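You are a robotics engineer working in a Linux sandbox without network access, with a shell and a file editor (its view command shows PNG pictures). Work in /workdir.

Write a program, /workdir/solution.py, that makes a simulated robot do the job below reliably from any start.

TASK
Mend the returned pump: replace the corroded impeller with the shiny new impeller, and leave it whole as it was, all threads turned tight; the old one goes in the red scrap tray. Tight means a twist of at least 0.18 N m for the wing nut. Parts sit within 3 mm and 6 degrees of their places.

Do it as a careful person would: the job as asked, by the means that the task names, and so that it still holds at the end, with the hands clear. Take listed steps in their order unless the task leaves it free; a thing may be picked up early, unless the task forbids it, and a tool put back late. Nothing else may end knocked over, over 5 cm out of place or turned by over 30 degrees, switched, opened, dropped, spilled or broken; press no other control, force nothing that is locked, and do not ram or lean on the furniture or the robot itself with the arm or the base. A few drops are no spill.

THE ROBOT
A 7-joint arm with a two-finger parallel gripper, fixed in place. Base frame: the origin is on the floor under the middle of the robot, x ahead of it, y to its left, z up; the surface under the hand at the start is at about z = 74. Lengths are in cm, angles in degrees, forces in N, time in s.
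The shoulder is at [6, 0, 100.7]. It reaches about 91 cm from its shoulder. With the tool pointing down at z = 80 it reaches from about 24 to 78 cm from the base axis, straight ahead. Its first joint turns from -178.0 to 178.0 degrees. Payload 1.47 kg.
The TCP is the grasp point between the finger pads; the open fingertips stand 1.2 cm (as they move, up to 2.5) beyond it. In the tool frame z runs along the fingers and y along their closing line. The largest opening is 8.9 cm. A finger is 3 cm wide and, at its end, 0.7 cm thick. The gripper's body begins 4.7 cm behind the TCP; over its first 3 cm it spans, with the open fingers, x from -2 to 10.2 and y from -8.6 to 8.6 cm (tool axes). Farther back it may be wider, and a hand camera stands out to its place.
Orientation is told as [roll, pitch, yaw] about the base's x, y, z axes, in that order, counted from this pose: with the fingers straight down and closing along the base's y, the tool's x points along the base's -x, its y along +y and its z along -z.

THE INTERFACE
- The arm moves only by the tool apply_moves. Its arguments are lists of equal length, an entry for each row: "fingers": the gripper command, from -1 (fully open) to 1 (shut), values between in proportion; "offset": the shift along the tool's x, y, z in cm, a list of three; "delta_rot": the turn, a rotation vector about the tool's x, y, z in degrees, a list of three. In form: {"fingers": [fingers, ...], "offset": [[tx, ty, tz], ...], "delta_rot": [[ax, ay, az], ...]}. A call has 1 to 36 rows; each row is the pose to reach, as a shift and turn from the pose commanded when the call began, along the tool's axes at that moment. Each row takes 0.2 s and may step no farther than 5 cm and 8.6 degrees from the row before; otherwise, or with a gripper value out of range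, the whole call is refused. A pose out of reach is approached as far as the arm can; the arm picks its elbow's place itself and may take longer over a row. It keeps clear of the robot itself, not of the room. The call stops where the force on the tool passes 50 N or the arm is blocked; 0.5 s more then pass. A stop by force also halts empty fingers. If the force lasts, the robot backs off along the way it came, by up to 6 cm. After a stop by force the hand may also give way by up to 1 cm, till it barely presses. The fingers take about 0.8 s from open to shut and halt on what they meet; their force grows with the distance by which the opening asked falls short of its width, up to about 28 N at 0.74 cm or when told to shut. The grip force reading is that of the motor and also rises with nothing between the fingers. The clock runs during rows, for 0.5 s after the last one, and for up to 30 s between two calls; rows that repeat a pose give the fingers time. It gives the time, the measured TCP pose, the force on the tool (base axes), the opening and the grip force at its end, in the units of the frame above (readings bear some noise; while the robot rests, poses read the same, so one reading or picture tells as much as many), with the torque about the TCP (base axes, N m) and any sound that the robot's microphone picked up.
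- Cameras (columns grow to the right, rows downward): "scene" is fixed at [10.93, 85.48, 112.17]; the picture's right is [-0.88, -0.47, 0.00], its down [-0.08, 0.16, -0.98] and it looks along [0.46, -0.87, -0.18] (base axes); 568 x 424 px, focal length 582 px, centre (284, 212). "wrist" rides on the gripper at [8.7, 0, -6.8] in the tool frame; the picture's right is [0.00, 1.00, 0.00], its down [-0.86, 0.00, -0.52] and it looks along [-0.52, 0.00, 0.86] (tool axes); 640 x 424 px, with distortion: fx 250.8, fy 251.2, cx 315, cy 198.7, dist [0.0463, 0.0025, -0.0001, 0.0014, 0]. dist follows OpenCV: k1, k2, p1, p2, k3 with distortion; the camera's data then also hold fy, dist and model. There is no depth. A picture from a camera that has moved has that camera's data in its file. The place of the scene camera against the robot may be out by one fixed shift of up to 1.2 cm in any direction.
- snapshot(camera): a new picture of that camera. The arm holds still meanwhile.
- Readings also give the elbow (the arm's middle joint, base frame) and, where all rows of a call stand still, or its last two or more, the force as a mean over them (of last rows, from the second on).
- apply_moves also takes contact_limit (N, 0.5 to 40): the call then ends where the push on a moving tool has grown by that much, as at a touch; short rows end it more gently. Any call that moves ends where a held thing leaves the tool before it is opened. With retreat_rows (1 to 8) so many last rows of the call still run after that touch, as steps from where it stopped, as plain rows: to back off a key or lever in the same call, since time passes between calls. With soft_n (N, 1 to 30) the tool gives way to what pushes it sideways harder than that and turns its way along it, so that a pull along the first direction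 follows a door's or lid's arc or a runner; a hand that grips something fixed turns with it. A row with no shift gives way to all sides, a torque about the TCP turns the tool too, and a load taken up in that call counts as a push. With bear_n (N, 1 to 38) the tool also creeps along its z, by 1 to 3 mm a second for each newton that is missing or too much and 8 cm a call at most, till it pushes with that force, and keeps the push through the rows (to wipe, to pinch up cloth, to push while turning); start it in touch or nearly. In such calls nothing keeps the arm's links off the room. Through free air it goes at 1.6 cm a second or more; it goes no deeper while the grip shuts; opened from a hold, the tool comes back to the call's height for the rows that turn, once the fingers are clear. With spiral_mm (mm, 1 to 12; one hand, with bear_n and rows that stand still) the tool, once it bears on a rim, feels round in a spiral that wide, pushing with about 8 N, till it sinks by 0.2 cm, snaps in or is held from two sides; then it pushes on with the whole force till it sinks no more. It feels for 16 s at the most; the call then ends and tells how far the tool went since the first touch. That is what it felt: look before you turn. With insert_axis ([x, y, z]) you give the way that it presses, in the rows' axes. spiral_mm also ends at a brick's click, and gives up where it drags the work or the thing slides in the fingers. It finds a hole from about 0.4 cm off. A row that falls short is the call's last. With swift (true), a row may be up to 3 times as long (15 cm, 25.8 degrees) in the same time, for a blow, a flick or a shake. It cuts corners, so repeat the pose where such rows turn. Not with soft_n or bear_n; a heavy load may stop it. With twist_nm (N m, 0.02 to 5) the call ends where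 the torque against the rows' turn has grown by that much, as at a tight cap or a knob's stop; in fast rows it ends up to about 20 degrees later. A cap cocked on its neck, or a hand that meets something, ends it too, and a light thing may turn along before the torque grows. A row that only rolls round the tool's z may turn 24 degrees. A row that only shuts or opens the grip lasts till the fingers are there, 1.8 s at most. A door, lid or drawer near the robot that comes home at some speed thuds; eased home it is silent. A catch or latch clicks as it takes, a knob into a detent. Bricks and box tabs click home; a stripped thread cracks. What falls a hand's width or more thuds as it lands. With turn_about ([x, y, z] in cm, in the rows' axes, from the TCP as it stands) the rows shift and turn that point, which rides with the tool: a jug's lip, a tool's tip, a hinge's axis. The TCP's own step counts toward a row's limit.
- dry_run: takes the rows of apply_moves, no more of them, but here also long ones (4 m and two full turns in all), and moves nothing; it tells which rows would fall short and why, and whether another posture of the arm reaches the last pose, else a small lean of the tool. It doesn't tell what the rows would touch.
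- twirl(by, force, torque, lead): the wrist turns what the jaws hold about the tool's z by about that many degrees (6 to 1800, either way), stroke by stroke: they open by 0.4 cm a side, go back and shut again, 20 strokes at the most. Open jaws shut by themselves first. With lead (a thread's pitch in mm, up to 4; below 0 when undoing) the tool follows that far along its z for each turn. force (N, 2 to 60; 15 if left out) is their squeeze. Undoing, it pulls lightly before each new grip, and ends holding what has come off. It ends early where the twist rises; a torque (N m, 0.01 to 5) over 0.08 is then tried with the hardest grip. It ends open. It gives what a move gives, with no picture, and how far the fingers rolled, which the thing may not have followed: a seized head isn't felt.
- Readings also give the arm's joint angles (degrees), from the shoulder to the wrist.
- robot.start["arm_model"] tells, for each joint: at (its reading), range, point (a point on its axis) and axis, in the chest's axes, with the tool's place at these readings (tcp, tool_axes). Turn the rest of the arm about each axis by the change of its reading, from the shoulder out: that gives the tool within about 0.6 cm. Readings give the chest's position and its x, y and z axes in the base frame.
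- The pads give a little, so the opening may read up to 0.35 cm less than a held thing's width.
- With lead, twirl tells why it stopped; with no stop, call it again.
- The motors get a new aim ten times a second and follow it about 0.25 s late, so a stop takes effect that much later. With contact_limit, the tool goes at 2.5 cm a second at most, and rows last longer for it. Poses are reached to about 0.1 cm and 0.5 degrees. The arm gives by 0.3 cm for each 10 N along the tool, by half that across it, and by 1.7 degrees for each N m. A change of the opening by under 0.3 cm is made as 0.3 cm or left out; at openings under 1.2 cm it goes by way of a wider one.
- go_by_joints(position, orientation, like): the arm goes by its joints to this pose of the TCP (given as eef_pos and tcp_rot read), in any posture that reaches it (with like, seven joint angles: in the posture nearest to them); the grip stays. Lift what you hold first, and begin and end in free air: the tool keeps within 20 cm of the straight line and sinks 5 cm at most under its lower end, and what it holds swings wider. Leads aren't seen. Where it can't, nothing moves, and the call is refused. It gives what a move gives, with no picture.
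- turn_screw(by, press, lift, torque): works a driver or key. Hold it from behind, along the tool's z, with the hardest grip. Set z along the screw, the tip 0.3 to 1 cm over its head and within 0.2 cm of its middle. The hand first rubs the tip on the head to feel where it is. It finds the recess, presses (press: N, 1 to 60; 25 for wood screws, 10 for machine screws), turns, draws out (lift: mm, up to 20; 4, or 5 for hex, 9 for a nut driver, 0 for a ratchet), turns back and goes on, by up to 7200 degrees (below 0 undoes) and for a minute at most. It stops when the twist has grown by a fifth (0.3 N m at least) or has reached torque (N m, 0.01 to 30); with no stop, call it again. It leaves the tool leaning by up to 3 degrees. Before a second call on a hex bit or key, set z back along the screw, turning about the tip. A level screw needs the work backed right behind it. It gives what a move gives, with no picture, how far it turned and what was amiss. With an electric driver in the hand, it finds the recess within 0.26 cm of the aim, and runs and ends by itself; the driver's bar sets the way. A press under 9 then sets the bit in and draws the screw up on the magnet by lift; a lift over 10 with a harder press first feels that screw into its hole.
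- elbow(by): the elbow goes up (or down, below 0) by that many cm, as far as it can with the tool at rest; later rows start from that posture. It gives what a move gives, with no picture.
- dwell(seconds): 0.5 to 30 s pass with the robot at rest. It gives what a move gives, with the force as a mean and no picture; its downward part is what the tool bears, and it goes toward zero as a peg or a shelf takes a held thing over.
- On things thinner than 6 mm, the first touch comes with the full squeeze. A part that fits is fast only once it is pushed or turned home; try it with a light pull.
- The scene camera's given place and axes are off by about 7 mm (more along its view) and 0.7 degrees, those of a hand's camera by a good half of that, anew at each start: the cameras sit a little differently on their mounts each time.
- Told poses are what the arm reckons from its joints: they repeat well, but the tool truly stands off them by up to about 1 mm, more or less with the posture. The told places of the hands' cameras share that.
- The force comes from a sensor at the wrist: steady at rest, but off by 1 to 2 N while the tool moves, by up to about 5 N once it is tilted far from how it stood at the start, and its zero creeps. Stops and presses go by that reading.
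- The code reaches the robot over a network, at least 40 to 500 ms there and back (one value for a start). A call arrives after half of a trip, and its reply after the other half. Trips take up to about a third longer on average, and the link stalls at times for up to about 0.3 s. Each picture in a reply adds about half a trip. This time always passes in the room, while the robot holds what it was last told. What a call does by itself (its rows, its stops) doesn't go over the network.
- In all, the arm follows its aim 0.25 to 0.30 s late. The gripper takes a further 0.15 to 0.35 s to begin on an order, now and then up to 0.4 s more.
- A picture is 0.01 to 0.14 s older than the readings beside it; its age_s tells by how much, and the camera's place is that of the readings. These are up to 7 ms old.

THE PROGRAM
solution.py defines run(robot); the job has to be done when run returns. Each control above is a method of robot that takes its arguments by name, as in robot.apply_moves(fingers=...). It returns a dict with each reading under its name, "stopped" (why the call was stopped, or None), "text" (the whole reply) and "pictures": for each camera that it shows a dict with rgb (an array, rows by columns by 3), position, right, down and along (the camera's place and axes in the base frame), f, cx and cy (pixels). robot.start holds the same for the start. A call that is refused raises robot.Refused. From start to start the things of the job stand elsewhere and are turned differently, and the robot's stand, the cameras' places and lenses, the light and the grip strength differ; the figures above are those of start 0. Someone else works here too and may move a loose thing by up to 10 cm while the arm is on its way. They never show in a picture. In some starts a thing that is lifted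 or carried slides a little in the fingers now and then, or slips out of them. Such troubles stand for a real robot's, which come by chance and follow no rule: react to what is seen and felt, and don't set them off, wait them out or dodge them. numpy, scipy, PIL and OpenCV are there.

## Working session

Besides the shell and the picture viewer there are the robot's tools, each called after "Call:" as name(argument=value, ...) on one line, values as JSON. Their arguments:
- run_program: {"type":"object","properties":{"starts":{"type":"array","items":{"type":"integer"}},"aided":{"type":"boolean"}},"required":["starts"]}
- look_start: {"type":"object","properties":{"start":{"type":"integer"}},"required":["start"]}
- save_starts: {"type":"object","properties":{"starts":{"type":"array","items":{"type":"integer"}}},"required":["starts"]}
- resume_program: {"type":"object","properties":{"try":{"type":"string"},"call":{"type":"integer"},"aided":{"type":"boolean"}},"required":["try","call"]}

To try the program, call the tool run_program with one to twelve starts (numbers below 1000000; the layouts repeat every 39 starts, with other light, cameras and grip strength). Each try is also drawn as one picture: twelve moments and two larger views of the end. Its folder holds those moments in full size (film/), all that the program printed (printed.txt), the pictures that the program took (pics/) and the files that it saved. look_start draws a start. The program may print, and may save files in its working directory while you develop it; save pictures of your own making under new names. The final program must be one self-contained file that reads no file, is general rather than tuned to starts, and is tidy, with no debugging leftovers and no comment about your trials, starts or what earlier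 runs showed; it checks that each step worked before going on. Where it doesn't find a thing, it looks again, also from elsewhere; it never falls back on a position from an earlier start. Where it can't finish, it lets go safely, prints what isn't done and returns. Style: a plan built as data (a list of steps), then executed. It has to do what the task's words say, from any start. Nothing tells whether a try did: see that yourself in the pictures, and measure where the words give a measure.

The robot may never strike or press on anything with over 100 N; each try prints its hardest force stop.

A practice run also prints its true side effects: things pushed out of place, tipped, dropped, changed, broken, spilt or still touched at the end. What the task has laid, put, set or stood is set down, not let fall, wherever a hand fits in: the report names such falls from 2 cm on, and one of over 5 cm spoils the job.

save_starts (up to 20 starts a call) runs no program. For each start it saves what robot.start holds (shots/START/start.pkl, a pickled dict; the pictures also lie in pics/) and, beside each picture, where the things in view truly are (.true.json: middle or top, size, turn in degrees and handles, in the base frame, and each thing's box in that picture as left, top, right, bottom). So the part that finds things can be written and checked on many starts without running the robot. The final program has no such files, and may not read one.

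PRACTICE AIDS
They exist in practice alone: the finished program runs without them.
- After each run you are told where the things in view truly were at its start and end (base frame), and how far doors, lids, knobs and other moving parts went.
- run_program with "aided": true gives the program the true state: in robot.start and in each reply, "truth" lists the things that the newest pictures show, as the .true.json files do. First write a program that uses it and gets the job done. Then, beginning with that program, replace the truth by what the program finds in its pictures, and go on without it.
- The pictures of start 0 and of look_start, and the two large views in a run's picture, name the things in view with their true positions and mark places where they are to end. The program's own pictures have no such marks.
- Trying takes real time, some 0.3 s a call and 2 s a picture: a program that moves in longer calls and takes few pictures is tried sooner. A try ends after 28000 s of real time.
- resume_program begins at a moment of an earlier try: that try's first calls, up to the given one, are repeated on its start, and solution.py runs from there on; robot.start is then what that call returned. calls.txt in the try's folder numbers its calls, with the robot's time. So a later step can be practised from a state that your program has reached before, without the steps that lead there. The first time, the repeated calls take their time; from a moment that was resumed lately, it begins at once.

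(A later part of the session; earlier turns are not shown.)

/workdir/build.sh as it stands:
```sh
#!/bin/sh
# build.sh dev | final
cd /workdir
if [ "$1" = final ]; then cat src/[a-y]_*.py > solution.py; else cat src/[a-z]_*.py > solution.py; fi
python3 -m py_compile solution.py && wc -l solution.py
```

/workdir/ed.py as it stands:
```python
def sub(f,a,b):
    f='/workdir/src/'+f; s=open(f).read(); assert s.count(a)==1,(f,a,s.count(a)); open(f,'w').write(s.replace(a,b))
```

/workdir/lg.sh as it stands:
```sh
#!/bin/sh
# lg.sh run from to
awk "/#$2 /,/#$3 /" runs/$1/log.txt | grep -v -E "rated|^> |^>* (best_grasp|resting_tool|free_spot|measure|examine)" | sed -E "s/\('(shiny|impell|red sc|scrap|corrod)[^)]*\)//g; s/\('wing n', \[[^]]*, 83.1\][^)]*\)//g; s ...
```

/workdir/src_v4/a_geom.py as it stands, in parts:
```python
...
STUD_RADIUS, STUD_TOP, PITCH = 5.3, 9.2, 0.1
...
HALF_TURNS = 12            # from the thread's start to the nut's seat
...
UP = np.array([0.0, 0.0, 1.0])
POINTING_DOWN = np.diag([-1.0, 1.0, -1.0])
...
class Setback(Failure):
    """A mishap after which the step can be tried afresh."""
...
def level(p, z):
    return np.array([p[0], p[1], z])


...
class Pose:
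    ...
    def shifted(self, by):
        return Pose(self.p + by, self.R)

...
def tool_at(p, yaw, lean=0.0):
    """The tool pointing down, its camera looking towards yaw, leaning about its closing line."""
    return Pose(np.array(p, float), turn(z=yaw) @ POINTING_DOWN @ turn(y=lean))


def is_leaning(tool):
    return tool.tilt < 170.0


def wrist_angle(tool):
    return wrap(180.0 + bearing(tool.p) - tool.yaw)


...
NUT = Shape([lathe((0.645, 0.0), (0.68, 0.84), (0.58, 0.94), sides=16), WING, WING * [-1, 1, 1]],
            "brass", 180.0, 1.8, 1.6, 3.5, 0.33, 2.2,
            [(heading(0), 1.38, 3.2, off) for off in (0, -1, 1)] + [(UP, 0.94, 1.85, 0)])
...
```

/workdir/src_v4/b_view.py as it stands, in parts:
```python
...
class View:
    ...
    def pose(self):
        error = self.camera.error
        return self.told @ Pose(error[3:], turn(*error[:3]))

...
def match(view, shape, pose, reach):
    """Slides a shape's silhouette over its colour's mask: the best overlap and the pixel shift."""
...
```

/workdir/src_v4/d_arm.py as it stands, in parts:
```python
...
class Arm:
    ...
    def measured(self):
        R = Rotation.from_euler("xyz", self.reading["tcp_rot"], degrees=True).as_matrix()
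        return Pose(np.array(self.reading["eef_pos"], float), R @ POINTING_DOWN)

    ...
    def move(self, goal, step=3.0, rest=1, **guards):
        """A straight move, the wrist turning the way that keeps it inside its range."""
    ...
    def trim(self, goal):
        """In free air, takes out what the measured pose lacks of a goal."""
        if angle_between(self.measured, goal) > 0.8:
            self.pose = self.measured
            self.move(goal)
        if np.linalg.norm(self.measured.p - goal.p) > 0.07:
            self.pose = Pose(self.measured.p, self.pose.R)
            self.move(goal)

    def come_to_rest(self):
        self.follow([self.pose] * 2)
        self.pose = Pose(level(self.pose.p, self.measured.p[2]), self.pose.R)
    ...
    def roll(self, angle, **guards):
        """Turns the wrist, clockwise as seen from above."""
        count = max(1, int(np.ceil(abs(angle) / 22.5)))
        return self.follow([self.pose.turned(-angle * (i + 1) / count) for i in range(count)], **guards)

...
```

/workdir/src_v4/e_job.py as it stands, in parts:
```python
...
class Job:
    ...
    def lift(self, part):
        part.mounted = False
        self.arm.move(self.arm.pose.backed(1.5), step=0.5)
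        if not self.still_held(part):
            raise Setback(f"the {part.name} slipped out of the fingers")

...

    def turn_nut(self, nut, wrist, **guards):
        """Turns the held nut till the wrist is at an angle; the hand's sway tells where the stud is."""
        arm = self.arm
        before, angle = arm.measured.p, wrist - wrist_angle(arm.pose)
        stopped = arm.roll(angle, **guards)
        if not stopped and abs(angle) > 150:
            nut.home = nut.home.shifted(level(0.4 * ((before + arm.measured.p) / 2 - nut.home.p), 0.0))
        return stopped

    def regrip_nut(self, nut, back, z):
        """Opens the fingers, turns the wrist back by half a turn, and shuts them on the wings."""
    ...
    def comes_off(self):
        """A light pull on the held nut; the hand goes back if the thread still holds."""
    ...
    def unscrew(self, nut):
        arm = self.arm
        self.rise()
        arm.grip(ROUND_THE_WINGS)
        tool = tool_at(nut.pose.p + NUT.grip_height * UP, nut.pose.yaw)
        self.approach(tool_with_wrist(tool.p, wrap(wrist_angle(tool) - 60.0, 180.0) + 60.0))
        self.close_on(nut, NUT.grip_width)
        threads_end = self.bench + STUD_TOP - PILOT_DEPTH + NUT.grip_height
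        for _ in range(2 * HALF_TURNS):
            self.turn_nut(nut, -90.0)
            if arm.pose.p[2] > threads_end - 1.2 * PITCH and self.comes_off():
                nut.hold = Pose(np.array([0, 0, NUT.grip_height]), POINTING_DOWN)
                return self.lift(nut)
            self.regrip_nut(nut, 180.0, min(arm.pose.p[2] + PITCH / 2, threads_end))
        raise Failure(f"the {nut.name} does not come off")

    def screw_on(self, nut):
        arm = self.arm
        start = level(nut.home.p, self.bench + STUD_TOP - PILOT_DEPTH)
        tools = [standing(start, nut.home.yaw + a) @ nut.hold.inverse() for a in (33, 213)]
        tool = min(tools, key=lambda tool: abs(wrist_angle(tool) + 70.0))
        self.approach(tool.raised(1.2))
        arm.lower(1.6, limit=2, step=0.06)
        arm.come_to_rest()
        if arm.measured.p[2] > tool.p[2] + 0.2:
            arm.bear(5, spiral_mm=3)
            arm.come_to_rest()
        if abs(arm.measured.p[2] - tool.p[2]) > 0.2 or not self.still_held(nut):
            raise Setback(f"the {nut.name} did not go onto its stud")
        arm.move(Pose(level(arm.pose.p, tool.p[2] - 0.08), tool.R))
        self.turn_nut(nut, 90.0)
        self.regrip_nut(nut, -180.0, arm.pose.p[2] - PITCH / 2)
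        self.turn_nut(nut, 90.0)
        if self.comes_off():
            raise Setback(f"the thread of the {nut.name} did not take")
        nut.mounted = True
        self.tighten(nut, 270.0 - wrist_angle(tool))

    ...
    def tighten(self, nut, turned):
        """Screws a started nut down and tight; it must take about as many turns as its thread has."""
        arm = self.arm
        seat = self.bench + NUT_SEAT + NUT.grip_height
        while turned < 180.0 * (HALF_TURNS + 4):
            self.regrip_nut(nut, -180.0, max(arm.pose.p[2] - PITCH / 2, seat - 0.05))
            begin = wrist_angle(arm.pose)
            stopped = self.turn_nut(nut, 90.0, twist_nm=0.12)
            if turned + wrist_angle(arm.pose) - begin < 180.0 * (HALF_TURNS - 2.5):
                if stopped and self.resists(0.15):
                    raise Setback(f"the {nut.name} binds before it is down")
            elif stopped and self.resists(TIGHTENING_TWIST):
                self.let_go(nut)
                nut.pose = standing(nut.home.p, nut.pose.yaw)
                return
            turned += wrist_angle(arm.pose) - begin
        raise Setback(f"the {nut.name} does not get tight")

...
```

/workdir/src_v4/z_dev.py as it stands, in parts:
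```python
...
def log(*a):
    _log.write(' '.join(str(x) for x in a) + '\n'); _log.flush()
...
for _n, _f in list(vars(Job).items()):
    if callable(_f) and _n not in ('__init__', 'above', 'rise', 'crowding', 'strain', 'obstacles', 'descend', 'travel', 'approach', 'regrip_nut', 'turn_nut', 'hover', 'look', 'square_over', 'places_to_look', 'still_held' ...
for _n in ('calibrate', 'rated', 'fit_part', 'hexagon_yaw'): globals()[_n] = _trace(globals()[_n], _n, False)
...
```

```bash
cd /workdir && ./lg.sh 023_start49 330 362 330 | cut -c1-330
```

```text
 #330 SNAP p028
 #331 apply 24 [74.03, 14.64, 89.63] [-0.2, -0.1, 99.3] F [-0.2, 0.9, 0.0] T 0.01 E 113 gap 3.64 0.1 J [16, 54, -10, 47, 8, 78, 89] 
 #332 SNAP p029
<<<< fit_part [0.95,P(78.94,13.17,74.00 y0.0 t0.0)]
<<< examine True P(78.94,13.17,74.00 y0.0 t0.0)
>> pick_up new impeller
<<< best_grasp G(P(78.61,13.26,77.68 y-15.0 t8.0) w2.2 d0.0 lean-8) P(78.94,13.17,74.00 y0.0 t0.0)
 #333 apply 1 [74.03, 14.63, 89.64] [-0.2, -0.1, 99.3] F [-0.4, 0.9, 0.0] T 0.01 E 113 gap 3.64 0.1 J [16, 54, -10, 47, 8, 78, 89] 
 #334 apply 33 [74.81, 14.19, 89.57] [-0.1, -2.0, 160.7] F [-0.2, 0.4, 0.2] T 0.01 E 107 gap 3.64 0.0 J [11, 66, -1, 25, 2, 90, 30] ['out of reach, approached as far as the arm can: row 9 (row 9: the arm is stretched; short by 0.3 cm and 8.0 degrees)']
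 #335 apply 25 {cl: 5} [74.72, 14.14, 89.25] [0.0, -2.1, 168.6] F [-0.4, 0.7, -0.1] T 0.01 E 108 gap 3.6 0.0 J [11, 65, 0, 28, 1, 88, 22] ['out of reach, approached as far as the arm can: row 2 (row 2: the arm is stretched; short by 0.5 cm and 8.0 degrees)']
 #336 apply 24 [74.81, 14.15, 88.85] [0.0, -2.1, 176.2] F [-0.4, 0.6, 0.4] T 0.02 E 105 gap 3.64 0.1 J [11, 70, 0, 19, 0, 92, 15] ['out of reach, approached as far as the arm can: row 2 (row 2: the arm is stretched; short by 0.4 cm and 8.0 degrees)']
 #337 SNAP p030
<<<< hexagon_yaw -6.47
<<< measure True P(78.88,13.19,74.00 y-6.5 t0.0)
 #338 apply 23 {cl: 5} [74.83, 14.03, 88.21] [0.0, -2.3, -172.8] F [-0.2, 0.9, 0.3] T 0.02 E 107 gap 3.6 0.1 J [11, 66, 1, 27, -1, 88, 4] ['out of reach, approached as far as the arm can: row 2 (row 2: the arm is stretched; short by 0.3 cm and 4.0 degrees)']
 #339 apply 21 [74.87, 13.91, 87.72] [0.0, -2.4, -165.1] F [-0.3, 0.5, -0.2] T 0.01 E 107 gap 3.64 0.1 J [11, 66, 1, 27, -1, 88, -3] ['out of reach, approached as far as the arm can: row 2 (row 2: the arm is stretched; short by 0.5 cm and 8.0 degrees)']
 #340 apply 20 [74.95, 13.92, 87.29] [-0.1, -2.6, -156.7] F [-0.3, 0.6, 0.1] T 0.01 E 106 gap 3.64 0.0 J [11, 69, 2, 23, -2, 90, -11] ['out of reach, approached as far as the arm can: row 2 (row 2: the arm is stretched; short by 0.4 cm and 7.0 degrees)']
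 #341 apply 19 [74.98, 13.82, 86.92] [-0.1, -2.8, -149.1] F [0.0, 0.5, 0.2] T 0.01 E 106 gap 3.64 0.0 J [11, 69, 2, 23, -2, 89, -18] ['out of reach, approached as far as the arm can: row 2 (row 2: the arm is stretched; short by 0.5 cm and 8.0 degrees)']
 #342 apply 21 {cl: 5} [75.08, 13.76, 86.15] [0.0, -3.1, -139.8] F [0.0, 0.8, 0.0] T 0.02 E 104 gap 3.6 0.1 J [11, 72, 2, 20, -3, 90, -28] ['out of reach, approached as far as the arm can: row 2 (row 2: the arm is stretched; short by 0.3 cm and 3.0 degrees)']
 #343 apply 17 [75.45, 13.65, 84.87] [0.1, -3.8, -121.0] F [-0.3, 0.8, 0.1] T 0.02 E 104 gap 3.64 0.1 J [11, 72, 2, 20, -5, 88, -46] ['out of reach, approached as far as the arm can: row 3 (row 3: the arm is stretched; short by 0.4 cm and 4.0 degrees)']
>>> close_on new impeller 2.21
 #344 apply 1 [75.42, 13.62, 84.75] [0.0, -3.9, -121.0] F [-0.2, 1.0, 0.3] T 0.02 E 104 gap 0.0 21.3 J [11, 72, 2, 20, -5, 88, -46] 
!!! close_on Setback('the fingers missed the new impeller')
!! pick_up Setback('the fingers missed the new impeller')
>> recover new impeller
>>> let_go new impeller
 #345 apply 1 [75.42, 13.62, 84.75] [0.0, -3.9, -121.0] F [-0.2, 0.9, 0.2] T 0.03 E 104 gap 3.79 0.0 J [11, 72, 2, 20, -5, 88, -46] 
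 #346 apply 3 [73.14, 13.49, 88.76] [0.1, -3.8, -121.0] F [0.1, 0.8, 0.1] T 0.02 E 113 gap 3.79 0.0 J [13, 54, -3, 48, 0, 80, -47] 
 #347 apply 1 [73.12, 13.46, 89.49] [0.0, -3.9, -121.0] F [-0.7, 0.7, -0.1] T 0.02 E 113 gap 3.79 0.1 J [13, 54, -3, 46, 0, 81, -47] 
>> locate new impeller
 #348 apply 7 [74.62, 12.05, 89.55] [0.1, 0.1, -79.2] F [-0.1, 0.3, 0.4] T 0.01 E 113 gap 3.79 0.1 J [7, 54, 4, 47, -3, 78, -89] 
 #349 SNAP p031
 #350 apply 24 [73.46, 16.69, 89.54] [-0.2, 0.0, 101.0] F [-0.5, 0.7, 0.2] T 0.01 E 113 gap 3.79 0.0 J [23, 55, -20, 48, 17, 78, 86] 
 #351 SNAP p032
<<<< fit_part [0.96,P(78.92,13.19,74.00 y0.0 t0.0)]
<<< examine True P(78.92,13.19,74.00 y0.0 t0.0)
>> pick_up new impeller
<<< best_grasp G(P(78.62,13.02,77.68 y-150.0 t8.0) w2.2 d0.0 lean8) P(78.92,13.19,74.00 y0.0 t0.0)
 #352 apply 1 [73.46, 16.7, 89.55] [-0.2, 0.0, 101.1] F [-0.5, 0.6, 0.2] T 0.01 E 113 gap 3.79 0.0 J [23, 55, -20, 48, 17, 78, 86] 
 #353 apply 16 [77.8, 12.82, 89.62] [0.0, 7.9, -150.0] F [-0.2, 0.4, 0.7] T 0.0 E 113 gap 3.79 0.1 J [10, 55, -2, 47, 4, 70, -22] 
 #354 apply 18 {cl: 5} [78.51, 13.05, 81.6] [0.0, 7.9, -150.0] F [-0.3, 0.1, 0.7] T 0.01 E 110 gap 3.79 0.1 J [10, 61, -1, 49, 5, 61, -22] 
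 #355 SNAP p033
<<<< hexagon_yaw -6.88
<<< measure True P(78.85,13.18,74.00 y-6.9 t0.0)
 #356 apply 5 {cl: 5} [78.2, 12.87, 79.89] [-0.1, 7.9, -157.1] F [0.1, 0.1, 0.5] T 0.01 E 110 gap 3.79 0.0 J [12, 60, -6, 53, 8, 58, -17] 
 #357 apply 2 [78.22, 13.01, 80.0] [-0.1, 7.9, -157.1] F [0.0, 0.0, 0.7] T 0.01 E 110 gap 3.79 0.1 J [12, 60, -6, 53, 8, 58, -16] 
 #358 apply 6 {cl: 5} [78.49, 13.09, 77.7] [-0.1, 7.9, -157.1] F [-0.1, 0.2, 0.5] T 0.01 E 108 gap 3.79 0.1 J [12, 64, -6, 51, 8, 57, -16] 
>>> close_on new impeller 2.21
 #359 apply 1 [78.5, 13.09, 77.72] [-0.1, 7.9, -157.0] F [-0.2, 0.1, 0.6] T 0.0 E 108 gap 2.21 27.7 J [12, 64, -6, 51, 8, 57, -16] 
>>> lift new impeller
 #360 apply 4 [78.31, 13.08, 79.14] [-0.1, 7.9, -157.1] F [-0.4, 0.1, -1.0] T 0.01 E 109 gap 2.21 28.2 J [12, 62, -6, 52, 8, 57, -16] 
>> fit_impeller new impeller
>>> offer new impeller 1.70
 #361 apply 4 [77.91, 12.97, 89.62] [-0.1, 7.8, -157.1] F [-0.4, -0.1, -0.5] T 0.0 E 112 gap 2.21 28.2 J [12, 55, -6, 46, 7, 70, -15] 
 #362 apply 6 [66.75, 5.04, 89.67] [0.0, 7.6, 179.4] F [0.0, 0.1, -0.7] T 0.01 E 124 gap 2.21 28.5 J [16, 25, -13, 97, 6, 50, 1] 
```

```bash
cd /workdir && python3 - <<'E'
from ed import sub
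sub('a_geom.py','return tool.tilt < 170.0','return tool.tilt < 177.0')
sub('d_arm.py','''            self.pose = Pose(self.measured.p, self.pose.R)
            self.move(goal)
''','''            self.pose = Pose(self.measured.p, self.pose.R)
            self.move(goal)
        if np.linalg.norm(self.measured.p - goal.p) > 0.6:
            raise Setback("the arm falls short of its goal")
''')
sub('e_job.py','''        tool = tool_at(nut.pose.p + NUT.grip_height * UP, nut.pose.yaw)
''','''        tool = tool_at(level(nut.home.p, nut.pose.p[2] + NUT.grip_height), nut.pose.yaw)
''')
sub('e_job.py','''        for _ in range(2 * HALF_TURNS):
            self.turn_nut(nut, -90.0)
            if arm.pose.p[2] > threads_end - 1.2 * PITCH and self.comes_off():
                nut.hold = Pose(np.array([0, 0, NUT.grip_height]), POINTING_DOWN)
                return self.lift(nut)
            self.regrip_nut(nut, 180.0, min(arm.pose.p[2] + PITCH / 2, threads_end))
''','''        for stroke in range(2 * HALF_TURNS):
            left = threads_end - arm.pose.p[2]
            if left < 1.2 * PITCH and self.comes_off():
                nut.hold = Pose(np.array([0, 0, NUT.grip_height]), POINTING_DOWN)
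                return self.lift(nut)
            if stroke:
                self.regrip_nut(nut, 180.0, min(arm.pose.p[2] + PITCH / 2, threads_end))
            if self.turn_nut(nut, -90.0, twist_nm=0.25 if left < 3 * PITCH else 1.0):
                raise Setback(f"the {nut.name} binds")
''')
E
./build.sh dev; ./lg.sh 023_start46 58 76 170; grep -n "^> carry" runs/023_start46/log.txt | head -3; cat mkr.sh resume_test.py | head -60
```

```text
1546 solution.py
 #58 apply 1 [64.76, 14.65, 85.77] [0.2, -0.2, -77.2] F [0.0, 0.0, 0.0] T 0.0 E 120 gap 3.8 0.1 J [-20, 40, 44, 89, -31, 62, -70] 
 #59 apply 8 [64.76, 14.66, 85.72] [0.1, 0.1, 102.6] F [0.2, 0.3, 0.1] T 0.0 E 122 gap 3.8 0.0 J [3, 33, 13, 90, -8, 57, 96] 
 #60 apply 1 [64.69, 14.67, 85.83] [0.1, 0.1, 102.9] F [-0.1, 0.2, 0.0] T -0.01 E 122 gap 3.8 0.1 J [3, 32, 13, 91, -8, 57, 96] 
 #61 apply 1 [64.68, 14.66, 85.8] [0.3, 0.1, 102.9] F [-3.0, -0.7, 0.8] T 0.01 E 122 gap 0.31 25.7 J [3, 32, 13, 90, -8, 57, 96] 
 #62 apply 8 [64.68, 14.56, 85.84] [0.0, -0.1, -77.4] F [-3.3, -2.5, 2.5] T -0.04 E 120 gap 0.36 26.0 J [-19, 40, 44, 89, -31, 62, -70] 
 #63 apply 1 [64.67, 14.55, 85.85] [0.1, -0.2, -77.3] F [0.0, 0.1, 0.0] T 0.0 E 120 gap 3.8 0.0 J [-19, 40, 44, 90, -31, 62, -70] 
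 #64 apply 8 [64.79, 14.56, 85.81] [-0.1, -0.3, 102.6] F [0.0, 0.2, 0.1] T 0.0 E 122 gap 3.8 0.0 J [4, 32, 11, 91, -6, 56, 95] 
 #65 apply 1 [64.77, 14.61, 85.81] [-0.1, -0.2, 102.9] F [-0.3, -0.1, 0.1] T 0.0 E 122 gap 3.8 0.0 J [4, 32, 11, 91, -6, 57, 95] 
 #66 apply 1 [64.66, 14.6, 85.75] [0.0, -0.2, 102.9] F [-2.6, -0.7, 0.5] T 0.0 E 122 gap 0.31 25.5 J [4, 32, 11, 91, -6, 57, 95] 
 #67 apply 8 [64.67, 14.6, 85.8] [-0.1, -0.2, -77.2] F [-3.1, -1.0, 0.5] T -0.03 E 120 gap 0.36 25.2 J [-19, 40, 44, 89, -30, 62, -70] 
 #68 apply 1 [64.67, 14.6, 85.8] [-0.1, -0.2, -77.2] F [0.1, -0.1, 0.1] T 0.0 E 120 gap 3.8 0.0 J [-19, 40, 44, 89, -30, 62, -70] 
 #69 apply 8 [64.68, 14.72, 85.84] [-0.2, 0.2, 102.6] F [0.0, -0.2, 0.0] T -0.01 E 122 gap 3.8 0.1 J [5, 32, 10, 91, -6, 56, 95] 
 #70 apply 1 [64.69, 14.62, 85.88] [-0.1, 0.1, 102.8] F [0.0, 0.1, -0.1] T 0.0 E 122 gap 3.8 0.0 J [5, 32, 10, 91, -6, 56, 95] 
 #71 apply 1 [64.66, 14.61, 85.87] [-0.1, 0.1, 102.8] F [-1.1, -0.4, 0.0] T 0.0 E 122 gap 0.31 24.9 J [5, 32, 10, 91, -6, 57, 95] 
 #72 apply 8 [64.67, 14.57, 85.91] [0.0, -0.1, -77.0] F [-0.3, 0.1, 0.1] T -0.03 E 120 gap 0.31 25.6 J [-19, 40, 43, 89, -30, 62, -71] 
 #73 apply 1 [64.68, 14.57, 85.92] [0.0, -0.1, -77.2] F [-0.2, 0.0, 0.0] T 0.0 E 120 gap 3.8 0.1 J [-19, 40, 43, 89, -30, 62, -70] 
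 #74 apply 8 [64.73, 14.48, 85.87] [0.1, 0.0, 102.5] F [0.3, 0.1, 0.2] T -0.01 E 122 gap 3.8 0.0 J [4, 32, 11, 91, -7, 57, 95] 
 #75 apply 1 [64.64, 14.6, 85.92] [0.0, 0.0, 102.8] F [0.0, 0.1, 0.0] T 0.0 E 122 gap 3.8 0.0 J [4, 32, 11, 91, -7, 57, 95] 
 #76 apply 1 [64.65, 14.6, 85.91] [0.0, 0.0, 102.8] F [0.3, 0.2, 0.0] T 0.0 E 122 gap 0.31 26.2 J [4, 32, 11, 91, -7, 57, 95] 
69:> carry wing nut 1 . .
225:> carry wing nut 2 . .
316:> carry wing nut 3 . .
#!/bin/sh
cd /workdir; ./build.sh dev; cat resume_test.py >> solution.py; echo "$1" >> solution.py; python3 -m py_compile solution.py

# ---- resume test
def restore(job, run, upto):
    import glob
    fs = sorted(glob.glob(f'/workdir/runs/{run}/p*.pkl'))[:upto + 1]
    d = pickle.load(open(fs[-1], 'rb')); cam = job.arm.camera
    cam.error, cam.grey, job.bench, job.pump = d['error'], d['grey'], d['bench'], Pose(*d['pump'])
    job.map = BenchMap(job.pump.p)
    for f in fs[1:]:
        e = pickle.load(open(f, 'rb'))
        if e['stack'][-1] in ('measure_pump', 'locate'):
            tool = Pose(np.array(e['eef'], float), Rotation.from_euler('xyz', e['rot'], degrees=True).as_matrix() @ POINTING_DOWN)
            job.map.add(View(e['P'], tool, e['gap'], cam, e['hidden'] or ()))
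    for p in job.parts:
        p.pose = Pose(*d['poses'][p.name]) if p.name in d['poses'] else None
    for k, nut in enumerate(job.nuts):
        nut.home = standing(stud(job.pump, k, NUT_SEAT), 90.0)
    job.cover.home = job.pump.raised(COVER_SEAT)
    for p in job.parts: p.mounted = bool(p.pose and p.home and apart(p.pose.p, p.home.p) < 0.4)
def plan(job):
    arm = job.arm
    rng = np.random.default_rng(SEED)
    def nothing(p): pass
    def drop(part, lo, hi):
        a = bearing(job.pump.p) + 180 + rng.uniform(-70, 70); r = rng.uniform(lo, hi)
        tool = tool_with_wrist(level(job.pump.p + r * heading(a), job.bench + rng.uniform(6, 9)), rng.choice([-1,1]) * rng.uniform(0, 70))
        try: job.travel(tool_at(tool.p, tool.yaw, rng.uniform(20, 44)) @ Pose(np.zeros(3), turn(x=rng.choice([-25, 25]))))
        except Setback: pass
        part.pose, part.hold = arm.measured @ part.hold, None
        arm.grip(arm.gap + 2.5); arm.robot.dwell(seconds=1.0)
        log('DROP', part.name, f'r={r:.1f}')
        job.carry(part, job.unscrew, nothing)
        log('RECOVERED', part.name)
    def first(part):
        log('DROP', part.name, 'r=0'); job.carry(part, job.unscrew, nothing); log('RECOVERED', part.name)
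    return STEPS(job, drop, first)
```

```bash
cd /workdir && ./mkr.sh 'SEED=0
def STEPS(job, drop, first): return [("r", restore, (job,"023_start50",18)),("l",job.locate,(job.nuts[0],)),("c",job.carry,(job.nuts[0],job.unscrew,job.park)),("c",job.carry,(job.nuts[1],job.unscrew,job.park))]'; sed -n 118,124p runs/023_start50/calls.txt | cut -c1-150; grep -c . runs/023_start50/calls.txt; grep "SNAP" runs/023_start50/log.txt | awk '{print $1,$3}' | sed -n 15,22p
```

```text
1546 solution.py
118 241.4 s apply_moves
119 243.5 s apply_moves
120 245.1 s apply_moves
121 246.6 s apply_moves
122 248.0 s apply_moves
123 249.5 s apply_moves
124 249.9 s snapshot
709
#40 p014
#42 p015
#44 p016
#46 p017
#49 p018
#124 p019
#126 p020
#136 p021
```

Call:
resume_program(try="023_start50", call=122)

```text
start 50: the program ran to its end; ended at 439 s after 96 calls; force stops 0; side effects: none; picture: runs/024_start50/film.png
truly, at the start (base frame, cm): shiny new impeller middle [66.9, 21.6, 75.1], turned -71.0 degrees; impeller cover middle [61.1, 0.0, 82.8], turned -90.0 degrees; wing nut middle [64.7, -4.6, 83.1], turned -90.0 degrees; wing nut middle [64.7, 4.6, 83.1], turned -90.0 degrees; wing nut middle [56.7, 0.0, 83.1], turned -90.0 degrees; scrap top [63.0, -24.0, 74.4], turned -87.0 degrees
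truly, at the end (base frame, cm): shiny new impeller middle [66.9, 21.6, 75.1], turned -71.0 degrees; impeller cover middle [61.2, 0.0, 82.8], turned -90.0 degrees; wing nut middle [58.8, 17.0, 74.9], turned 135.0 degrees; wing nut middle [50.7, -12.9, 74.9], turned 75.0 degrees; scrap top [63.0, -24.0, 74.4], turned -87.0 degrees; red scrap tray middle [63.0, -24.0, 76.0], turned -87.0 degrees; leaflet middle [87.7, -8.2, 87.3], turned -104.0 degrees
The pump is mended.
```

```bash
cd /workdir && ./lg.sh 024_start50 0 24 150; grep -c STOP runs/024_start50/log.txt; grep '^!' runs/024_start50/log.txt
```

```text
2
```

```bash
cd /workdir && grep -v "SNAP" runs/024_start50/log.txt | head -34 | cut -c1-150
```

```text
> locate wing nut 1
>> examine wing nut 1 [64.82  4.68 82.19]
    #1 apply 3  t 249.8 [65.45, 2.24, 89.5] [-0.1, 0.0, -75.1] F [0.3, 0.9, -0.6] T -0.01 E 123 gap 2.2 0.0 J [-16, 29, 23, 91, -12, 61, -94]  
    #3 apply 13  t 253.8 [62.45, 4.04, 89.48] [-0.1, 0.1, -165.3] F [0.1, 0.8, -0.4] T 0.0 E 125 gap 2.2 0.1 J [-4, 22, 9, 100, -4, 57, -7]  
<<<< rated [0.04,P(66.06,4.41,73.99 y105.9 t0.0)]
<<<< rated [0.90,P(64.79,4.70,82.82 y93.2 t0.0)]
<<< fit_part [0.87,P(64.79,4.70,82.82 y93.2 t0.0)]
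<< examine True P(64.79,4.70,82.82 y93.2 t0.0)
> carry wing nut 1 . .
>> unscrew wing nut 1
    #5 apply 1  t 256.1 [62.46, 4.03, 89.47] [-0.1, 0.1, -165.2] F [0.2, 0.7, -0.3] T -0.01 E 125 gap 3.8 0.0 J [-4, 22, 9, 100, -4, 57, -7]  
    #6 apply 14  t 259.8 [64.83, 4.73, 89.5] [0.0, -0.2, 93.1] F [0.1, 0.9, -0.6] T -0.01 E 124 gap 3.8 0.1 J [9, 26, -6, 93, 3, 60, 89]  
    #7 apply 8 {'contact_limit': 5} t 262.3 [64.84, 4.69, 86.35] [0.0, -0.2, 93.2] F [0.4, 0.7, -0.4] T 0.0 E 123 gap 3.8 0.1 J [9, 29, -6, 95, 3, 55,
>>> close_on wing nut 1 0.33
    #8 apply 1  t 264.0 [64.69, 4.69, 86.34] [0.3, -0.2, 93.2] F [-3.9, 0.9, 1.0] T -0.02 E 123 gap 0.32 23.8 J [9, 28, -6, 95, 3, 56, 88]  
>>> comes_off
    #9 apply 6  t 266.1 [64.85, 4.67, 86.78] [0.0, -0.2, 93.2] F [0.1, 0.7, -0.6] T 0.0 E 123 gap 0.32 23.8 J [9, 28, -6, 95, 3, 56, 88]  
<<< comes_off True
>>> lift wing nut 1
    #10 apply 4  t 267.8 [64.84, 4.68, 88.33] [0.0, -0.2, 93.2] F [0.1, 0.7, -0.8] T -0.01 E 124 gap 0.32 23.4 J [9, 27, -6, 94, 3, 58, 89]  
>> park wing nut 1
>>> free_spot wing nut 1
<<< free_spot [58.66 17.1  73.99] P(64.79,4.70,82.82 y93.2 t0.0)
>>> set_down wing nut 1 [58.66 17.1  73.99] [0.00]
>>>> resting_tool wing nut 1 [58.66 17.1  73.99] [0.00]
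<<<< resting_tool P(58.66,17.10,77.49 y135.0 t0.0) P(64.79,4.70,82.82 y93.2 t0.0)
    #11 apply 1  t 268.9 [64.76, 4.67, 89.53] [0.0, -0.2, 93.2] F [0.2, 0.7, -0.7] T -0.01 E 124 gap 0.32 23.0 J [9, 26, -6, 93, 3, 60, 89]  
    #12 apply 7  t 271.2 [58.63, 17.08, 89.53] [0.2, 0.0, 134.9] F [0.1, 0.5, -0.6] T 0.0 E 126 gap 0.32 23.6 J [15, 19, 3, 103, -1, 57, 64]  
    #13 apply 22 {'contact_limit': 5} t 276.5 [58.72, 17.06, 78.99] [0.2, 0.0, 134.8] F [0.2, 0.7, -0.4] T -0.01 E 123 gap 0.32 23.5 J [15, 29, 2, 108
    #14 apply 24 {'contact_limit': 2.5} t 280.5 [58.73, 17.12, 77.53] [0.2, 0.0, 134.8] F [0.2, 0.7, -0.1] T -0.01 E 123 gap 0.32 23.3 J [15, 31, 2, 1
>>>> let_go wing nut 1
    #15 apply 1  t 282.0 [58.73, 17.12, 77.52] [0.2, 0.0, 134.8] F [0.0, 0.6, -0.3] T 0.0 E 123 gap 2.2 0.0 J [15, 31, 2, 108, -2, 41, 64]  
    #16 apply 3  t 283.5 [58.66, 17.09, 81.57] [0.2, 0.0, 134.8] F [0.1, 0.7, -0.6] T -0.01 E 124 gap 2.2 0.0 J [15, 26, 2, 107, -1, 46, 64]  
>>> measure wing nut 1
```

```bash
cd /workdir && cat > t_so.py <<'E'
import glob,re,sys,numpy as np
np.set_printoptions(precision=2,suppress=True,linewidth=200)
rows=[]
for run in sorted(sum([glob.glob(f'runs/{r}_start*') for r in sys.argv[1:]],[])):
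    L=open(run+'/log.txt').read().split('\n')
    for i,l in enumerate(L):
        if re.match(r'>+ screw_on',l):
            j=next((j for j in range(i,min(i+30,len(L))) if 'comes_off' in L[j]),None)
            if j is None or any(x.startswith('!') for x in L[i:j]): continue
            def P(x):
                m=re.search(r't [\d.]+ (\[.*?\]) (\[.*?\]) F (\[.*?\]) T (\S+) E \d+ gap (\S+)',x); return [np.array(eval(g)) for g in m.groups()]
            a,b,c,d=P(L[j-7]),P(L[j-6]),P(L[j-2]),P(L[j-1])
            rows.append([np.hypot(*(b[0]-a[0])[:2]),np.hypot(*b[2][:2]),b[2][2],b[3],b[4],np.hypot(*(d[0]-c[0])[:2]),np.hypot(*d[2][:2]),d[3],d[4]])
R=np.array(rows,float); print(len(R)); print('move F Fz T gap | move F T gap'); print(np.percentile(R,[50,90,100],axis=0))
E
python3 t_so.py 022 023
```

```text
72
move F Fz T gap | move F T gap
[[0.17 2.86 0.4  0.02 0.35 0.05 1.25 0.02 0.36]
 [0.3  4.3  2.39 0.04 0.36 0.12 2.8  0.04 0.36]
 [0.44 6.78 3.7  0.06 0.37 0.15 4.2  0.07 0.37]]
```

```bash
cd /workdir && python3 - <<'E'
from ed import sub
sub('e_job.py','''    def turn_nut(self, nut, wrist, **guards):
        """Turns the held nut till the wrist is at an angle; the hand's sway tells where the stud is."""
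        arm = self.arm
        before, angle = arm.measured.p, wrist - wrist_angle(arm.pose)
        stopped = arm.roll(angle, **guards)
        if not stopped and abs(angle) > 150:
            nut.home = nut.home.shifted(level(0.4 * ((before + arm.measured.p) / 2 - nut.home.p), 0.0))
        return stopped
''','''    def turn_nut(self, nut, wrist, twist):
        """Turns the held nut till the wrist is at an angle; tells whether a twist stopped it sooner.

        The hand's sway over half a turn shows where the stud is.
        """
        arm = self.arm
        before, angle = arm.measured.p, wrist - wrist_angle(arm.pose)
        stopped = arm.roll(angle, twist_nm=twist)
        if not stopped and abs(angle) > 150:
            nut.home = nut.home.shifted(level(0.4 * ((before + arm.measured.p) / 2 - nut.home.p), 0.0))
        return stopped

    def spin_nut(self, nut, wrist, twist=0.25):
        if self.turn_nut(nut, wrist, twist):
            raise Setback(f"the {nut.name} binds")
''')
sub('e_job.py','''            if self.turn_nut(nut, -90.0, twist_nm=0.25 if left < 3 * PITCH else 1.0):
                raise Setback(f"the {nut.name} binds")
''','''            self.spin_nut(nut, -90.0, twist=0.25 if left < 3 * PITCH else 1.0)
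''')
sub('e_job.py','''        self.turn_nut(nut, 90.0)
        self.regrip_nut(nut, -180.0, arm.pose.p[2] - PITCH / 2)
        self.turn_nut(nut, 90.0)
''','''        self.spin_nut(nut, 90.0)
        self.regrip_nut(nut, -180.0, arm.pose.p[2] - PITCH / 2)
        self.spin_nut(nut, 90.0)
''')
sub('e_job.py','twist_nm=0.12)','twist=0.12)')
sub('z_dev.py',"'turn_nut', ","'turn_nut', 'spin_nut', ")
E
./build.sh dev
```

```text
1552 solution.py
```

Call:
run_program(starts=[51,52,53,54,55,56,57,58,59,60,61,62])

```text
start 51: the program ran to its end; ended at 1327 s after 650 calls; force stops 0; side effects: none; picture: runs/025_start51/film.png
truly, at the start (base frame, cm): shiny new impeller middle [73.1, 8.9, 75.1], turned 98.0 degrees; impeller cover middle [66.1, -5.0, 82.8], turned -90.0 degrees; wing nut middle [69.6, -9.6, 83.1], turned -90.0 degrees; wing nut middle [69.6, -0.4, 83.1], turned -90.0 degrees; wing nut middle [61.7, -5.0, 83.1], turned -90.0 degrees; scrap top [68.0, -29.0, 74.4], turned -87.0 degrees
truly, at the end (base frame, cm): impeller cover middle [66.1, -5.0, 82.8], turned -90.0 degrees; wing nut middle [69.6, -9.6, 83.1], turned 105.0 degrees; wing nut middle [69.6, -0.4, 83.1], turned -69.0 degrees; wing nut middle [61.7, -5.0, 83.1], turned 106.0 degrees; corroded impeller middle [66.9, -28.6, 75.5], turned -143.0 degrees; scrap top [68.0, -29.0, 74.4], turned -87.0 degrees; red scrap tray middle [68.0, -29.0, 76.0], turned -87.0 degrees
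The pump is mended.

start 52: the program ran to its end; ended at 1276 s after 661 calls; force stops 0; side effects: none; picture: runs/025_start52/film.png
truly, at the start (base frame, cm): shiny new impeller middle [52.3, 13.4, 75.1], turned -59.0 degrees; impeller cover middle [66.1, 0.0, 82.8], turned -90.0 degrees; wing nut middle [69.7, -4.6, 83.1], turned -90.0 degrees; wing nut middle [69.7, 4.6, 83.1], turned -90.0 degrees; wing nut middle [61.7, 0.0, 83.1], turned -90.0 degrees; scrap top [68.0, -24.0, 74.4], turned -87.0 degrees; red scrap tray middle [68.0, -24.0, 76.0], turned -87.0 degrees
truly, at the end (base frame, cm): impeller cover middle [66.1, -0.1, 82.8], turned -90.0 degrees; wing nut middle [69.6, -4.6, 83.1], turned 104.0 degrees; wing nut middle [69.6, 4.6, 83.1], turned -73.0 degrees; wing nut middle [61.7, 0.0, 83.1], turned 102.0 degrees; corroded impeller middle [67.3, -23.8, 75.5], turned -150.0 degrees; scrap top [68.0, -24.0, 74.4], turned -87.0 degrees; red scrap tray middle [68.0, -24.0, 76.0], turned -87.0 degrees; leaflet middle [90.1, -12.5, 87.3], turned -84.0 degrees
The pump is mended.

start 53: the program ran to its end; ended at 1358 s after 681 calls; force stops 0; side effects: none; picture: runs/025_start53/film.png
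truly, at the start (base frame, cm): shiny new impeller middle [56.9, 20.1, 75.1], turned 169.0 degrees; impeller cover middle [61.1, 0.0, 82.8], turned -90.0 degrees; wing nut middle [64.6, -4.6, 83.1], turned -90.0 degrees; wing nut middle [64.7, 4.6, 83.1], turned -90.0 degrees; wing nut middle [56.7, 0.0, 83.1], turned -90.0 degrees; scrap top [63.0, -24.0, 74.4], turned -87.0 degrees; red scrap tray middle [63.0, -24.0, 76.0], turned -87.0 degrees
truly, at the end (base frame, cm): impeller cover middle [61.1, 0.0, 82.8], turned -90.0 degrees; wing nut middle [64.6, -4.6, 83.1], turned 104.0 degrees; wing nut middle [64.7, 4.6, 83.1], turned -71.0 degrees; wing nut middle [56.7, 0.0, 83.1], turned 105.0 degrees; corroded impeller middle [62.1, -23.7, 75.5], turned -150.0 degrees; scrap top [63.0, -24.0, 74.4], turned -87.0 degrees; red scrap tray middle [63.0, -24.0, 76.0], turned -87.0 degrees; leaflet middle [85.7, -22.5, 87.3], turned -94.0 degrees
The pump is mended.

start 54: the program ran to its end; ended at 1295 s after 700 calls; force stops 0; side effects: none; picture: runs/025_start54/film.png
truly, at the start (base frame, cm): shiny new impeller middle [49.8, -2.3, 75.1], turned -106.0 degrees; impeller cover middle [61.1, 0.0, 82.8], turned -90.0 degrees; wing nut middle [64.6, -4.6, 83.1], turned -90.0 degrees; wing nut middle [64.7, 4.6, 83.1], turned -90.0 degrees; wing nut middle [56.7, 0.0, 83.1], turned -90.0 degrees; scrap top [63.0, -24.0, 74.4], turned -87.0 degrees
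truly, at the end (base frame, cm): impeller cover middle [61.2, -0.1, 82.8], turned -90.0 degrees; wing nut middle [64.6, -4.6, 83.1], turned 108.0 degrees; wing nut middle [64.7, 4.6, 83.1], turned -72.0 degrees; wing nut middle [56.7, 0.0, 83.1], turned 109.0 degrees; corroded impeller middle [62.3, -23.7, 75.5], turned -165.0 degrees; red scrap tray middle [63.0, -24.0, 76.0], turned -87.0 degrees; leaflet middle [85.1, -8.3, 87.3], turned -103.0 degrees
The pump is mended.

start 55: the program ran to its end; ended at 1235 s after 668 calls; force stops 0; side effects: none; picture: runs/025_start55/film.png
truly, at the start (base frame, cm): shiny new impeller middle [69.1, 27.5, 75.1], turned -15.0 degrees; impeller cover middle [66.2, 15.0, 82.8], turned -90.0 degrees; wing nut middle [69.7, 10.4, 83.1], turned -90.0 degrees; wing nut middle [69.7, 19.6, 83.1], turned -90.0 degrees; wing nut middle [61.7, 15.0, 83.1], turned -90.0 degrees; scrap top [68.0, -9.0, 74.4], turned -87.0 degrees; red scrap tray middle [68.0, -9.0, 76.0], turned -87.0 degrees
truly, at the end (base frame, cm): impeller cover middle [66.2, 15.0, 82.8], turned -90.0 degrees; wing nut middle [69.7, 10.4, 83.1], turned -79.0 degrees; wing nut middle [69.7, 19.6, 83.1], turned -73.0 degrees; wing nut middle [61.7, 15.0, 83.1], turned -73.0 degrees; corroded impeller middle [67.2, -9.0, 75.5], turned -162.0 degrees; scrap top [68.0, -9.0, 74.4], turned -87.0 degrees; red scrap tray middle [68.0, -9.0, 76.0], turned -87.0 degrees; leaflet middle [92.0, 7.2, 87.3], turned -88.0 degrees
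The pump is mended.

start 56: the program ran to its end; ended at 1531 s after 717 calls; force stops 0; side effects: none; picture: runs/025_start56/film.png
truly, at the start (base frame, cm): shiny new impeller middle [67.9, 30.4, 75.1], turned 117.0 degrees; impeller cover middle [61.2, 15.0, 82.8], turned -90.0 degrees; wing nut middle [64.7, 10.4, 83.1], turned -90.0 degrees; wing nut middle [64.7, 19.6, 83.1], turned -90.0 degrees; wing nut middle [56.7, 15.0, 83.1], turned -90.0 degrees; scrap top [63.0, -9.0, 74.4], turned -87.0 degrees; red scrap tray middle [63.0, -9.0, 76.0], turned -87.0 degrees
truly, at the end (base frame, cm): impeller cover middle [61.1, 14.9, 82.8], turned -90.0 degrees; wing nut middle [64.7, 10.4, 83.1], turned -74.0 degrees; wing nut middle [64.7, 19.6, 83.1], turned 107.0 degrees; wing nut middle [56.7, 15.0, 83.1], turned -73.0 degrees; corroded impeller middle [61.9, -9.0, 75.5], turned -148.0 degrees; scrap top [63.0, -9.0, 74.4], turned -87.0 degrees; red scrap tray middle [63.0, -9.0, 76.0], turned -87.0 degrees; leaflet middle [88.5, 3.8, 87.3], turned -86.0 degrees
The pump is mended.

start 57: the program ran to its end; ended at 1341 s after 652 calls; force stops 0; side effects: none; picture: runs/025_start57/film.png
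truly, at the start (base frame, cm): shiny new impeller middle [58.6, 10.9, 75.1], turned -163.0 degrees; impeller cover middle [61.1, 0.0, 82.8], turned -90.0 degrees; wing nut middle [64.6, -4.6, 83.1], turned -90.0 degrees; wing nut middle [64.7, 4.6, 83.1], turned -90.0 degrees; wing nut middle [56.7, 0.0, 83.1], turned -90.0 degrees; scrap top [63.0, -24.0, 74.4], turned -87.0 degrees
truly, at the end (base frame, cm): impeller cover middle [61.1, -0.1, 82.8], turned -90.0 degrees; wing nut middle [64.6, -4.6, 83.1], turned 107.0 degrees; wing nut middle [64.7, 4.6, 83.1], turned 110.0 degrees; wing nut middle [56.7, 0.0, 83.1], turned 103.0 degrees; corroded impeller middle [62.1, -23.8, 75.5], turned -150.0 degrees; red scrap tray middle [63.0, -24.0, 76.0], turned -87.0 degrees
The pump is mended.

start 58: the program ran to its end; ended at 1316 s after 724 calls; force stops 0; side effects: none; picture: runs/025_start58/film.png
truly, at the start (base frame, cm): shiny new impeller middle [77.7, 10.2, 75.1], turned -147.0 degrees; impeller cover middle [66.1, 0.0, 82.8], turned -90.0 degrees; wing nut middle [69.6, -4.6, 83.1], turned -90.0 degrees; wing nut middle [69.7, 4.6, 83.1], turned -90.0 degrees; wing nut middle [61.7, 0.0, 83.1], turned -90.0 degrees; scrap top [68.0, -24.0, 74.4], turned -87.0 degrees; red scrap tray middle [68.0, -24.0, 76.0], turned -87.0 degrees
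truly, at the end (base frame, cm): impeller cover middle [66.1, -0.1, 82.8], turned -90.0 degrees; wing nut middle [69.6, -4.6, 83.1], turned 102.0 degrees; wing nut middle [69.7, 4.6, 83.1], turned 112.0 degrees; wing nut middle [61.7, 0.0, 83.1], turned 103.0 degrees; corroded impeller middle [67.1, -23.6, 75.5], turned -30.0 degrees; scrap top [68.0, -24.0, 74.4], turned -87.0 degrees; red scrap tray middle [68.0, -24.0, 76.0], turned -87.0 degrees
The pump is mended.

start 59: the program ran to its end; ended at 1213 s after 676 calls; force stops 0; side effects: none; picture: runs/025_start59/film.png
truly, at the start (base frame, cm): shiny new impeller middle [70.1, 16.6, 75.1], turned 145.0 degrees; impeller cover middle [71.1, 0.0, 82.8], turned -90.0 degrees; wing nut middle [74.6, -4.6, 83.1], turned -90.0 degrees; wing nut middle [74.7, 4.6, 83.1], turned -90.0 degrees; wing nut middle [66.7, 0.0, 83.1], turned -90.0 degrees; scrap top [73.0, -24.0, 74.4], turned -87.0 degrees
truly, at the end (base frame, cm): impeller cover middle [71.2, 0.0, 82.8], turned -90.0 degrees; wing nut middle [74.6, -4.6, 83.1], turned 99.0 degrees; wing nut middle [74.7, 4.6, 83.1], turned -73.0 degrees; wing nut middle [66.7, 0.0, 83.1], turned 100.0 degrees; corroded impeller middle [72.1, -23.8, 75.5], turned -90.0 degrees; scrap top [73.0, -24.0, 74.4], turned -87.0 degrees; red scrap tray middle [73.0, -24.0, 76.0], turned -87.0 degrees; leaflet middle [93.9, -14.6, 87.3], turned -94.0 degrees
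The pump is mended.

start 60: the program ran to its end; ended at 1372 s after 695 calls; force stops 0; side effects: none; picture: runs/025_start60/film.png
truly, at the start (base frame, cm): shiny new impeller middle [57.8, 3.9, 75.1], turned -2.0 degrees; impeller cover middle [71.1, 0.0, 82.8], turned -90.0 degrees; wing nut middle [74.6, -4.6, 83.1], turned -90.0 degrees; wing nut middle [74.7, 4.6, 83.1], turned -90.0 degrees; wing nut middle [66.7, 0.0, 83.1], turned -90.0 degrees; scrap top [73.0, -24.0, 74.4], turned -87.0 degrees; red scrap tray middle [73.0, -24.0, 76.0], turned -87.0 degrees
truly, at the end (base frame, cm): impeller cover middle [71.1, -0.1, 82.8], turned -90.0 degrees; wing nut middle [74.6, -4.6, 83.1], turned 102.0 degrees; wing nut middle [74.7, 4.6, 83.1], turned -73.0 degrees; wing nut middle [66.7, 0.0, 83.1], turned 100.0 degrees; corroded impeller middle [71.9, -23.8, 75.5], turned -90.0 degrees; scrap top [73.0, -24.0, 74.4], turned -87.0 degrees; red scrap tray middle [73.0, -24.0, 76.0], turned -87.0 degrees; leaflet middle [93.8, -17.0, 87.3], turned -89.0 degrees
The pump is mended.

start 61: the program ran to its end; ended at 1373 s after 671 calls; force stops 0; side effects: none; picture: runs/025_start61/film.png
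truly, at the start (base frame, cm): shiny new impeller middle [40.6, 4.1, 75.1], turned -92.0 degrees; impeller cover middle [66.2, 10.0, 82.8], turned -90.0 degrees; wing nut middle [69.7, 5.4, 83.1], turned -90.0 degrees; wing nut middle [69.7, 14.6, 83.1], turned -90.0 degrees; wing nut middle [61.7, 10.0, 83.1], turned -90.0 degrees; scrap top [68.0, -14.0, 74.4], turned -87.0 degrees
truly, at the end (base frame, cm): impeller cover middle [66.2, 10.0, 82.8], turned -90.0 degrees; wing nut middle [69.7, 5.4, 83.1], turned 103.0 degrees; wing nut middle [69.7, 14.6, 83.1], turned -73.0 degrees; wing nut middle [61.7, 10.0, 83.1], turned -78.0 degrees; corroded impeller middle [67.1, -13.8, 75.5], turned -158.0 degrees; red scrap tray middle [68.0, -14.0, 76.0], turned -87.0 degrees; leaflet middle [93.8, -3.2, 87.3], turned -81.0 degrees
The pump is mended.

start 62: the program ran to its end; ended at 1398 s after 662 calls; force stops 0; side effects: none; picture: runs/025_start62/film.png
truly, at the start (base frame, cm): shiny new impeller middle [46.2, 25.5, 75.1], turned 82.0 degrees; impeller cover middle [61.2, 20.0, 82.8], turned -90.0 degrees; wing nut middle [64.7, 15.4, 83.1], turned -90.0 degrees; wing nut middle [64.7, 24.6, 83.1], turned -90.0 degrees; wing nut middle [56.7, 20.0, 83.1], turned -90.0 degrees; scrap top [63.0, -4.0, 74.4], turned -87.0 degrees; red scrap tray middle [63.0, -4.0, 76.0], turned -87.0 degrees
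truly, at the end (base frame, cm): impeller cover middle [61.2, 20.0, 82.8], turned -90.0 degrees; wing nut middle [64.7, 15.4, 83.1], turned -76.0 degrees; wing nut middle [64.7, 24.6, 83.1], turned 91.0 degrees; wing nut middle [56.7, 20.0, 83.1], turned -75.0 degrees; corroded impeller middle [62.2, -3.8, 75.5], turned 11.0 degrees; scrap top [63.0, -4.0, 74.4], turned -87.0 degrees; red scrap tray middle [63.0, -4.0, 76.0], turned -87.0 degrees; leaflet middle [86.9, 2.1, 87.3], turned -104.0 degrees
The pump is mended.
```

```bash
cd /workdir && python3 dig.py 025 30 | grep -v " spiral$" | cut -c1-170
```

```text
025_start51 The pump is mended.
025_start52 The pump is mended.
025_start53 The pump is mended.
     [carry wing nut 1 . .] #425 <<< measure False P(67.73,16.4
     [carry wing nut 1 . .] #425 !! pick_up Setback('the wing nut 1 is not where it was seen')
025_start54 The pump is mended.
     [carry cover . .] #414 <<< measure False P(55.22,24.3
     [carry cover . .] #414 !! pick_up Setback('the cover is not where it was seen')
025_start55 The pump is mended.
     [carry wing nut 1 . .] #411 <<< measure False P(61.00,31.2
     [carry wing nut 1 . .] #411 !! pick_up Setback('the wing nut 1 is not where it was seen')
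025_start56 The pump is mended.
     [carry wing nut 1 . .] #412 <<< measure False P(49.27,26.9
     [carry wing nut 1 . .] #412 !! pick_up Setback('the wing nut 1 is not where it was seen')
     [carry wing nut 2 . .] LEFT #517 t 1123.7 [50.34, 1.93, 78.98]
     [carry wing nut 2 . .] #517 !!! lift Setback('a part slipped out of the fingers')
     [carry wing nut 2 . .] #541 !! screw_on Setback('the wing nut 2 did not go onto its stud')
025_start57 The pump is mended.
025_start58 The pump is mended.
     [carry wing nut 2 . .] LEFT #194 t 339.2 [61.77, 0.07, 88.27]
     [carry wing nut 2 . .] #194 !!! lift Setback('a part slipped out of the fingers')
     [carry cover . .] LEFT #301 t 529.6 [50.36, 10.7, 89.46] thud
     [carry cover . .] #301 !!! set_down Setback('a part slipped out of the fingers')
     [carry new impeller . .] #374 <<< measure False P(77.62,10.3
     [carry new impeller . .] #374 !! pick_up Setback('the new impeller is not where it was seen')
025_start59 The pump is mended.
025_start60 The pump is mended.
     [carry new impeller . .] #344 <<< measure False P(57.74,4.01
     [carry new impeller . .] #344 !! pick_up Setback('the new impeller is not where it was seen')
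025_start61 The pump is mended.
     [carry cover . .] LEFT #378 t 795.7 [44.8, 27.5, 87.2]
     [carry cover . .] #378 !!! offer Setback('a part slipped out of the fingers')
     [carry wing nut 2 . .] #493 <<< measure False P(50.27,13.6
     [carry wing nut 2 . .] #493 !! pick_up Setback('the wing nut 2 is not where it was seen')
025_start62 The pump is mended.
```

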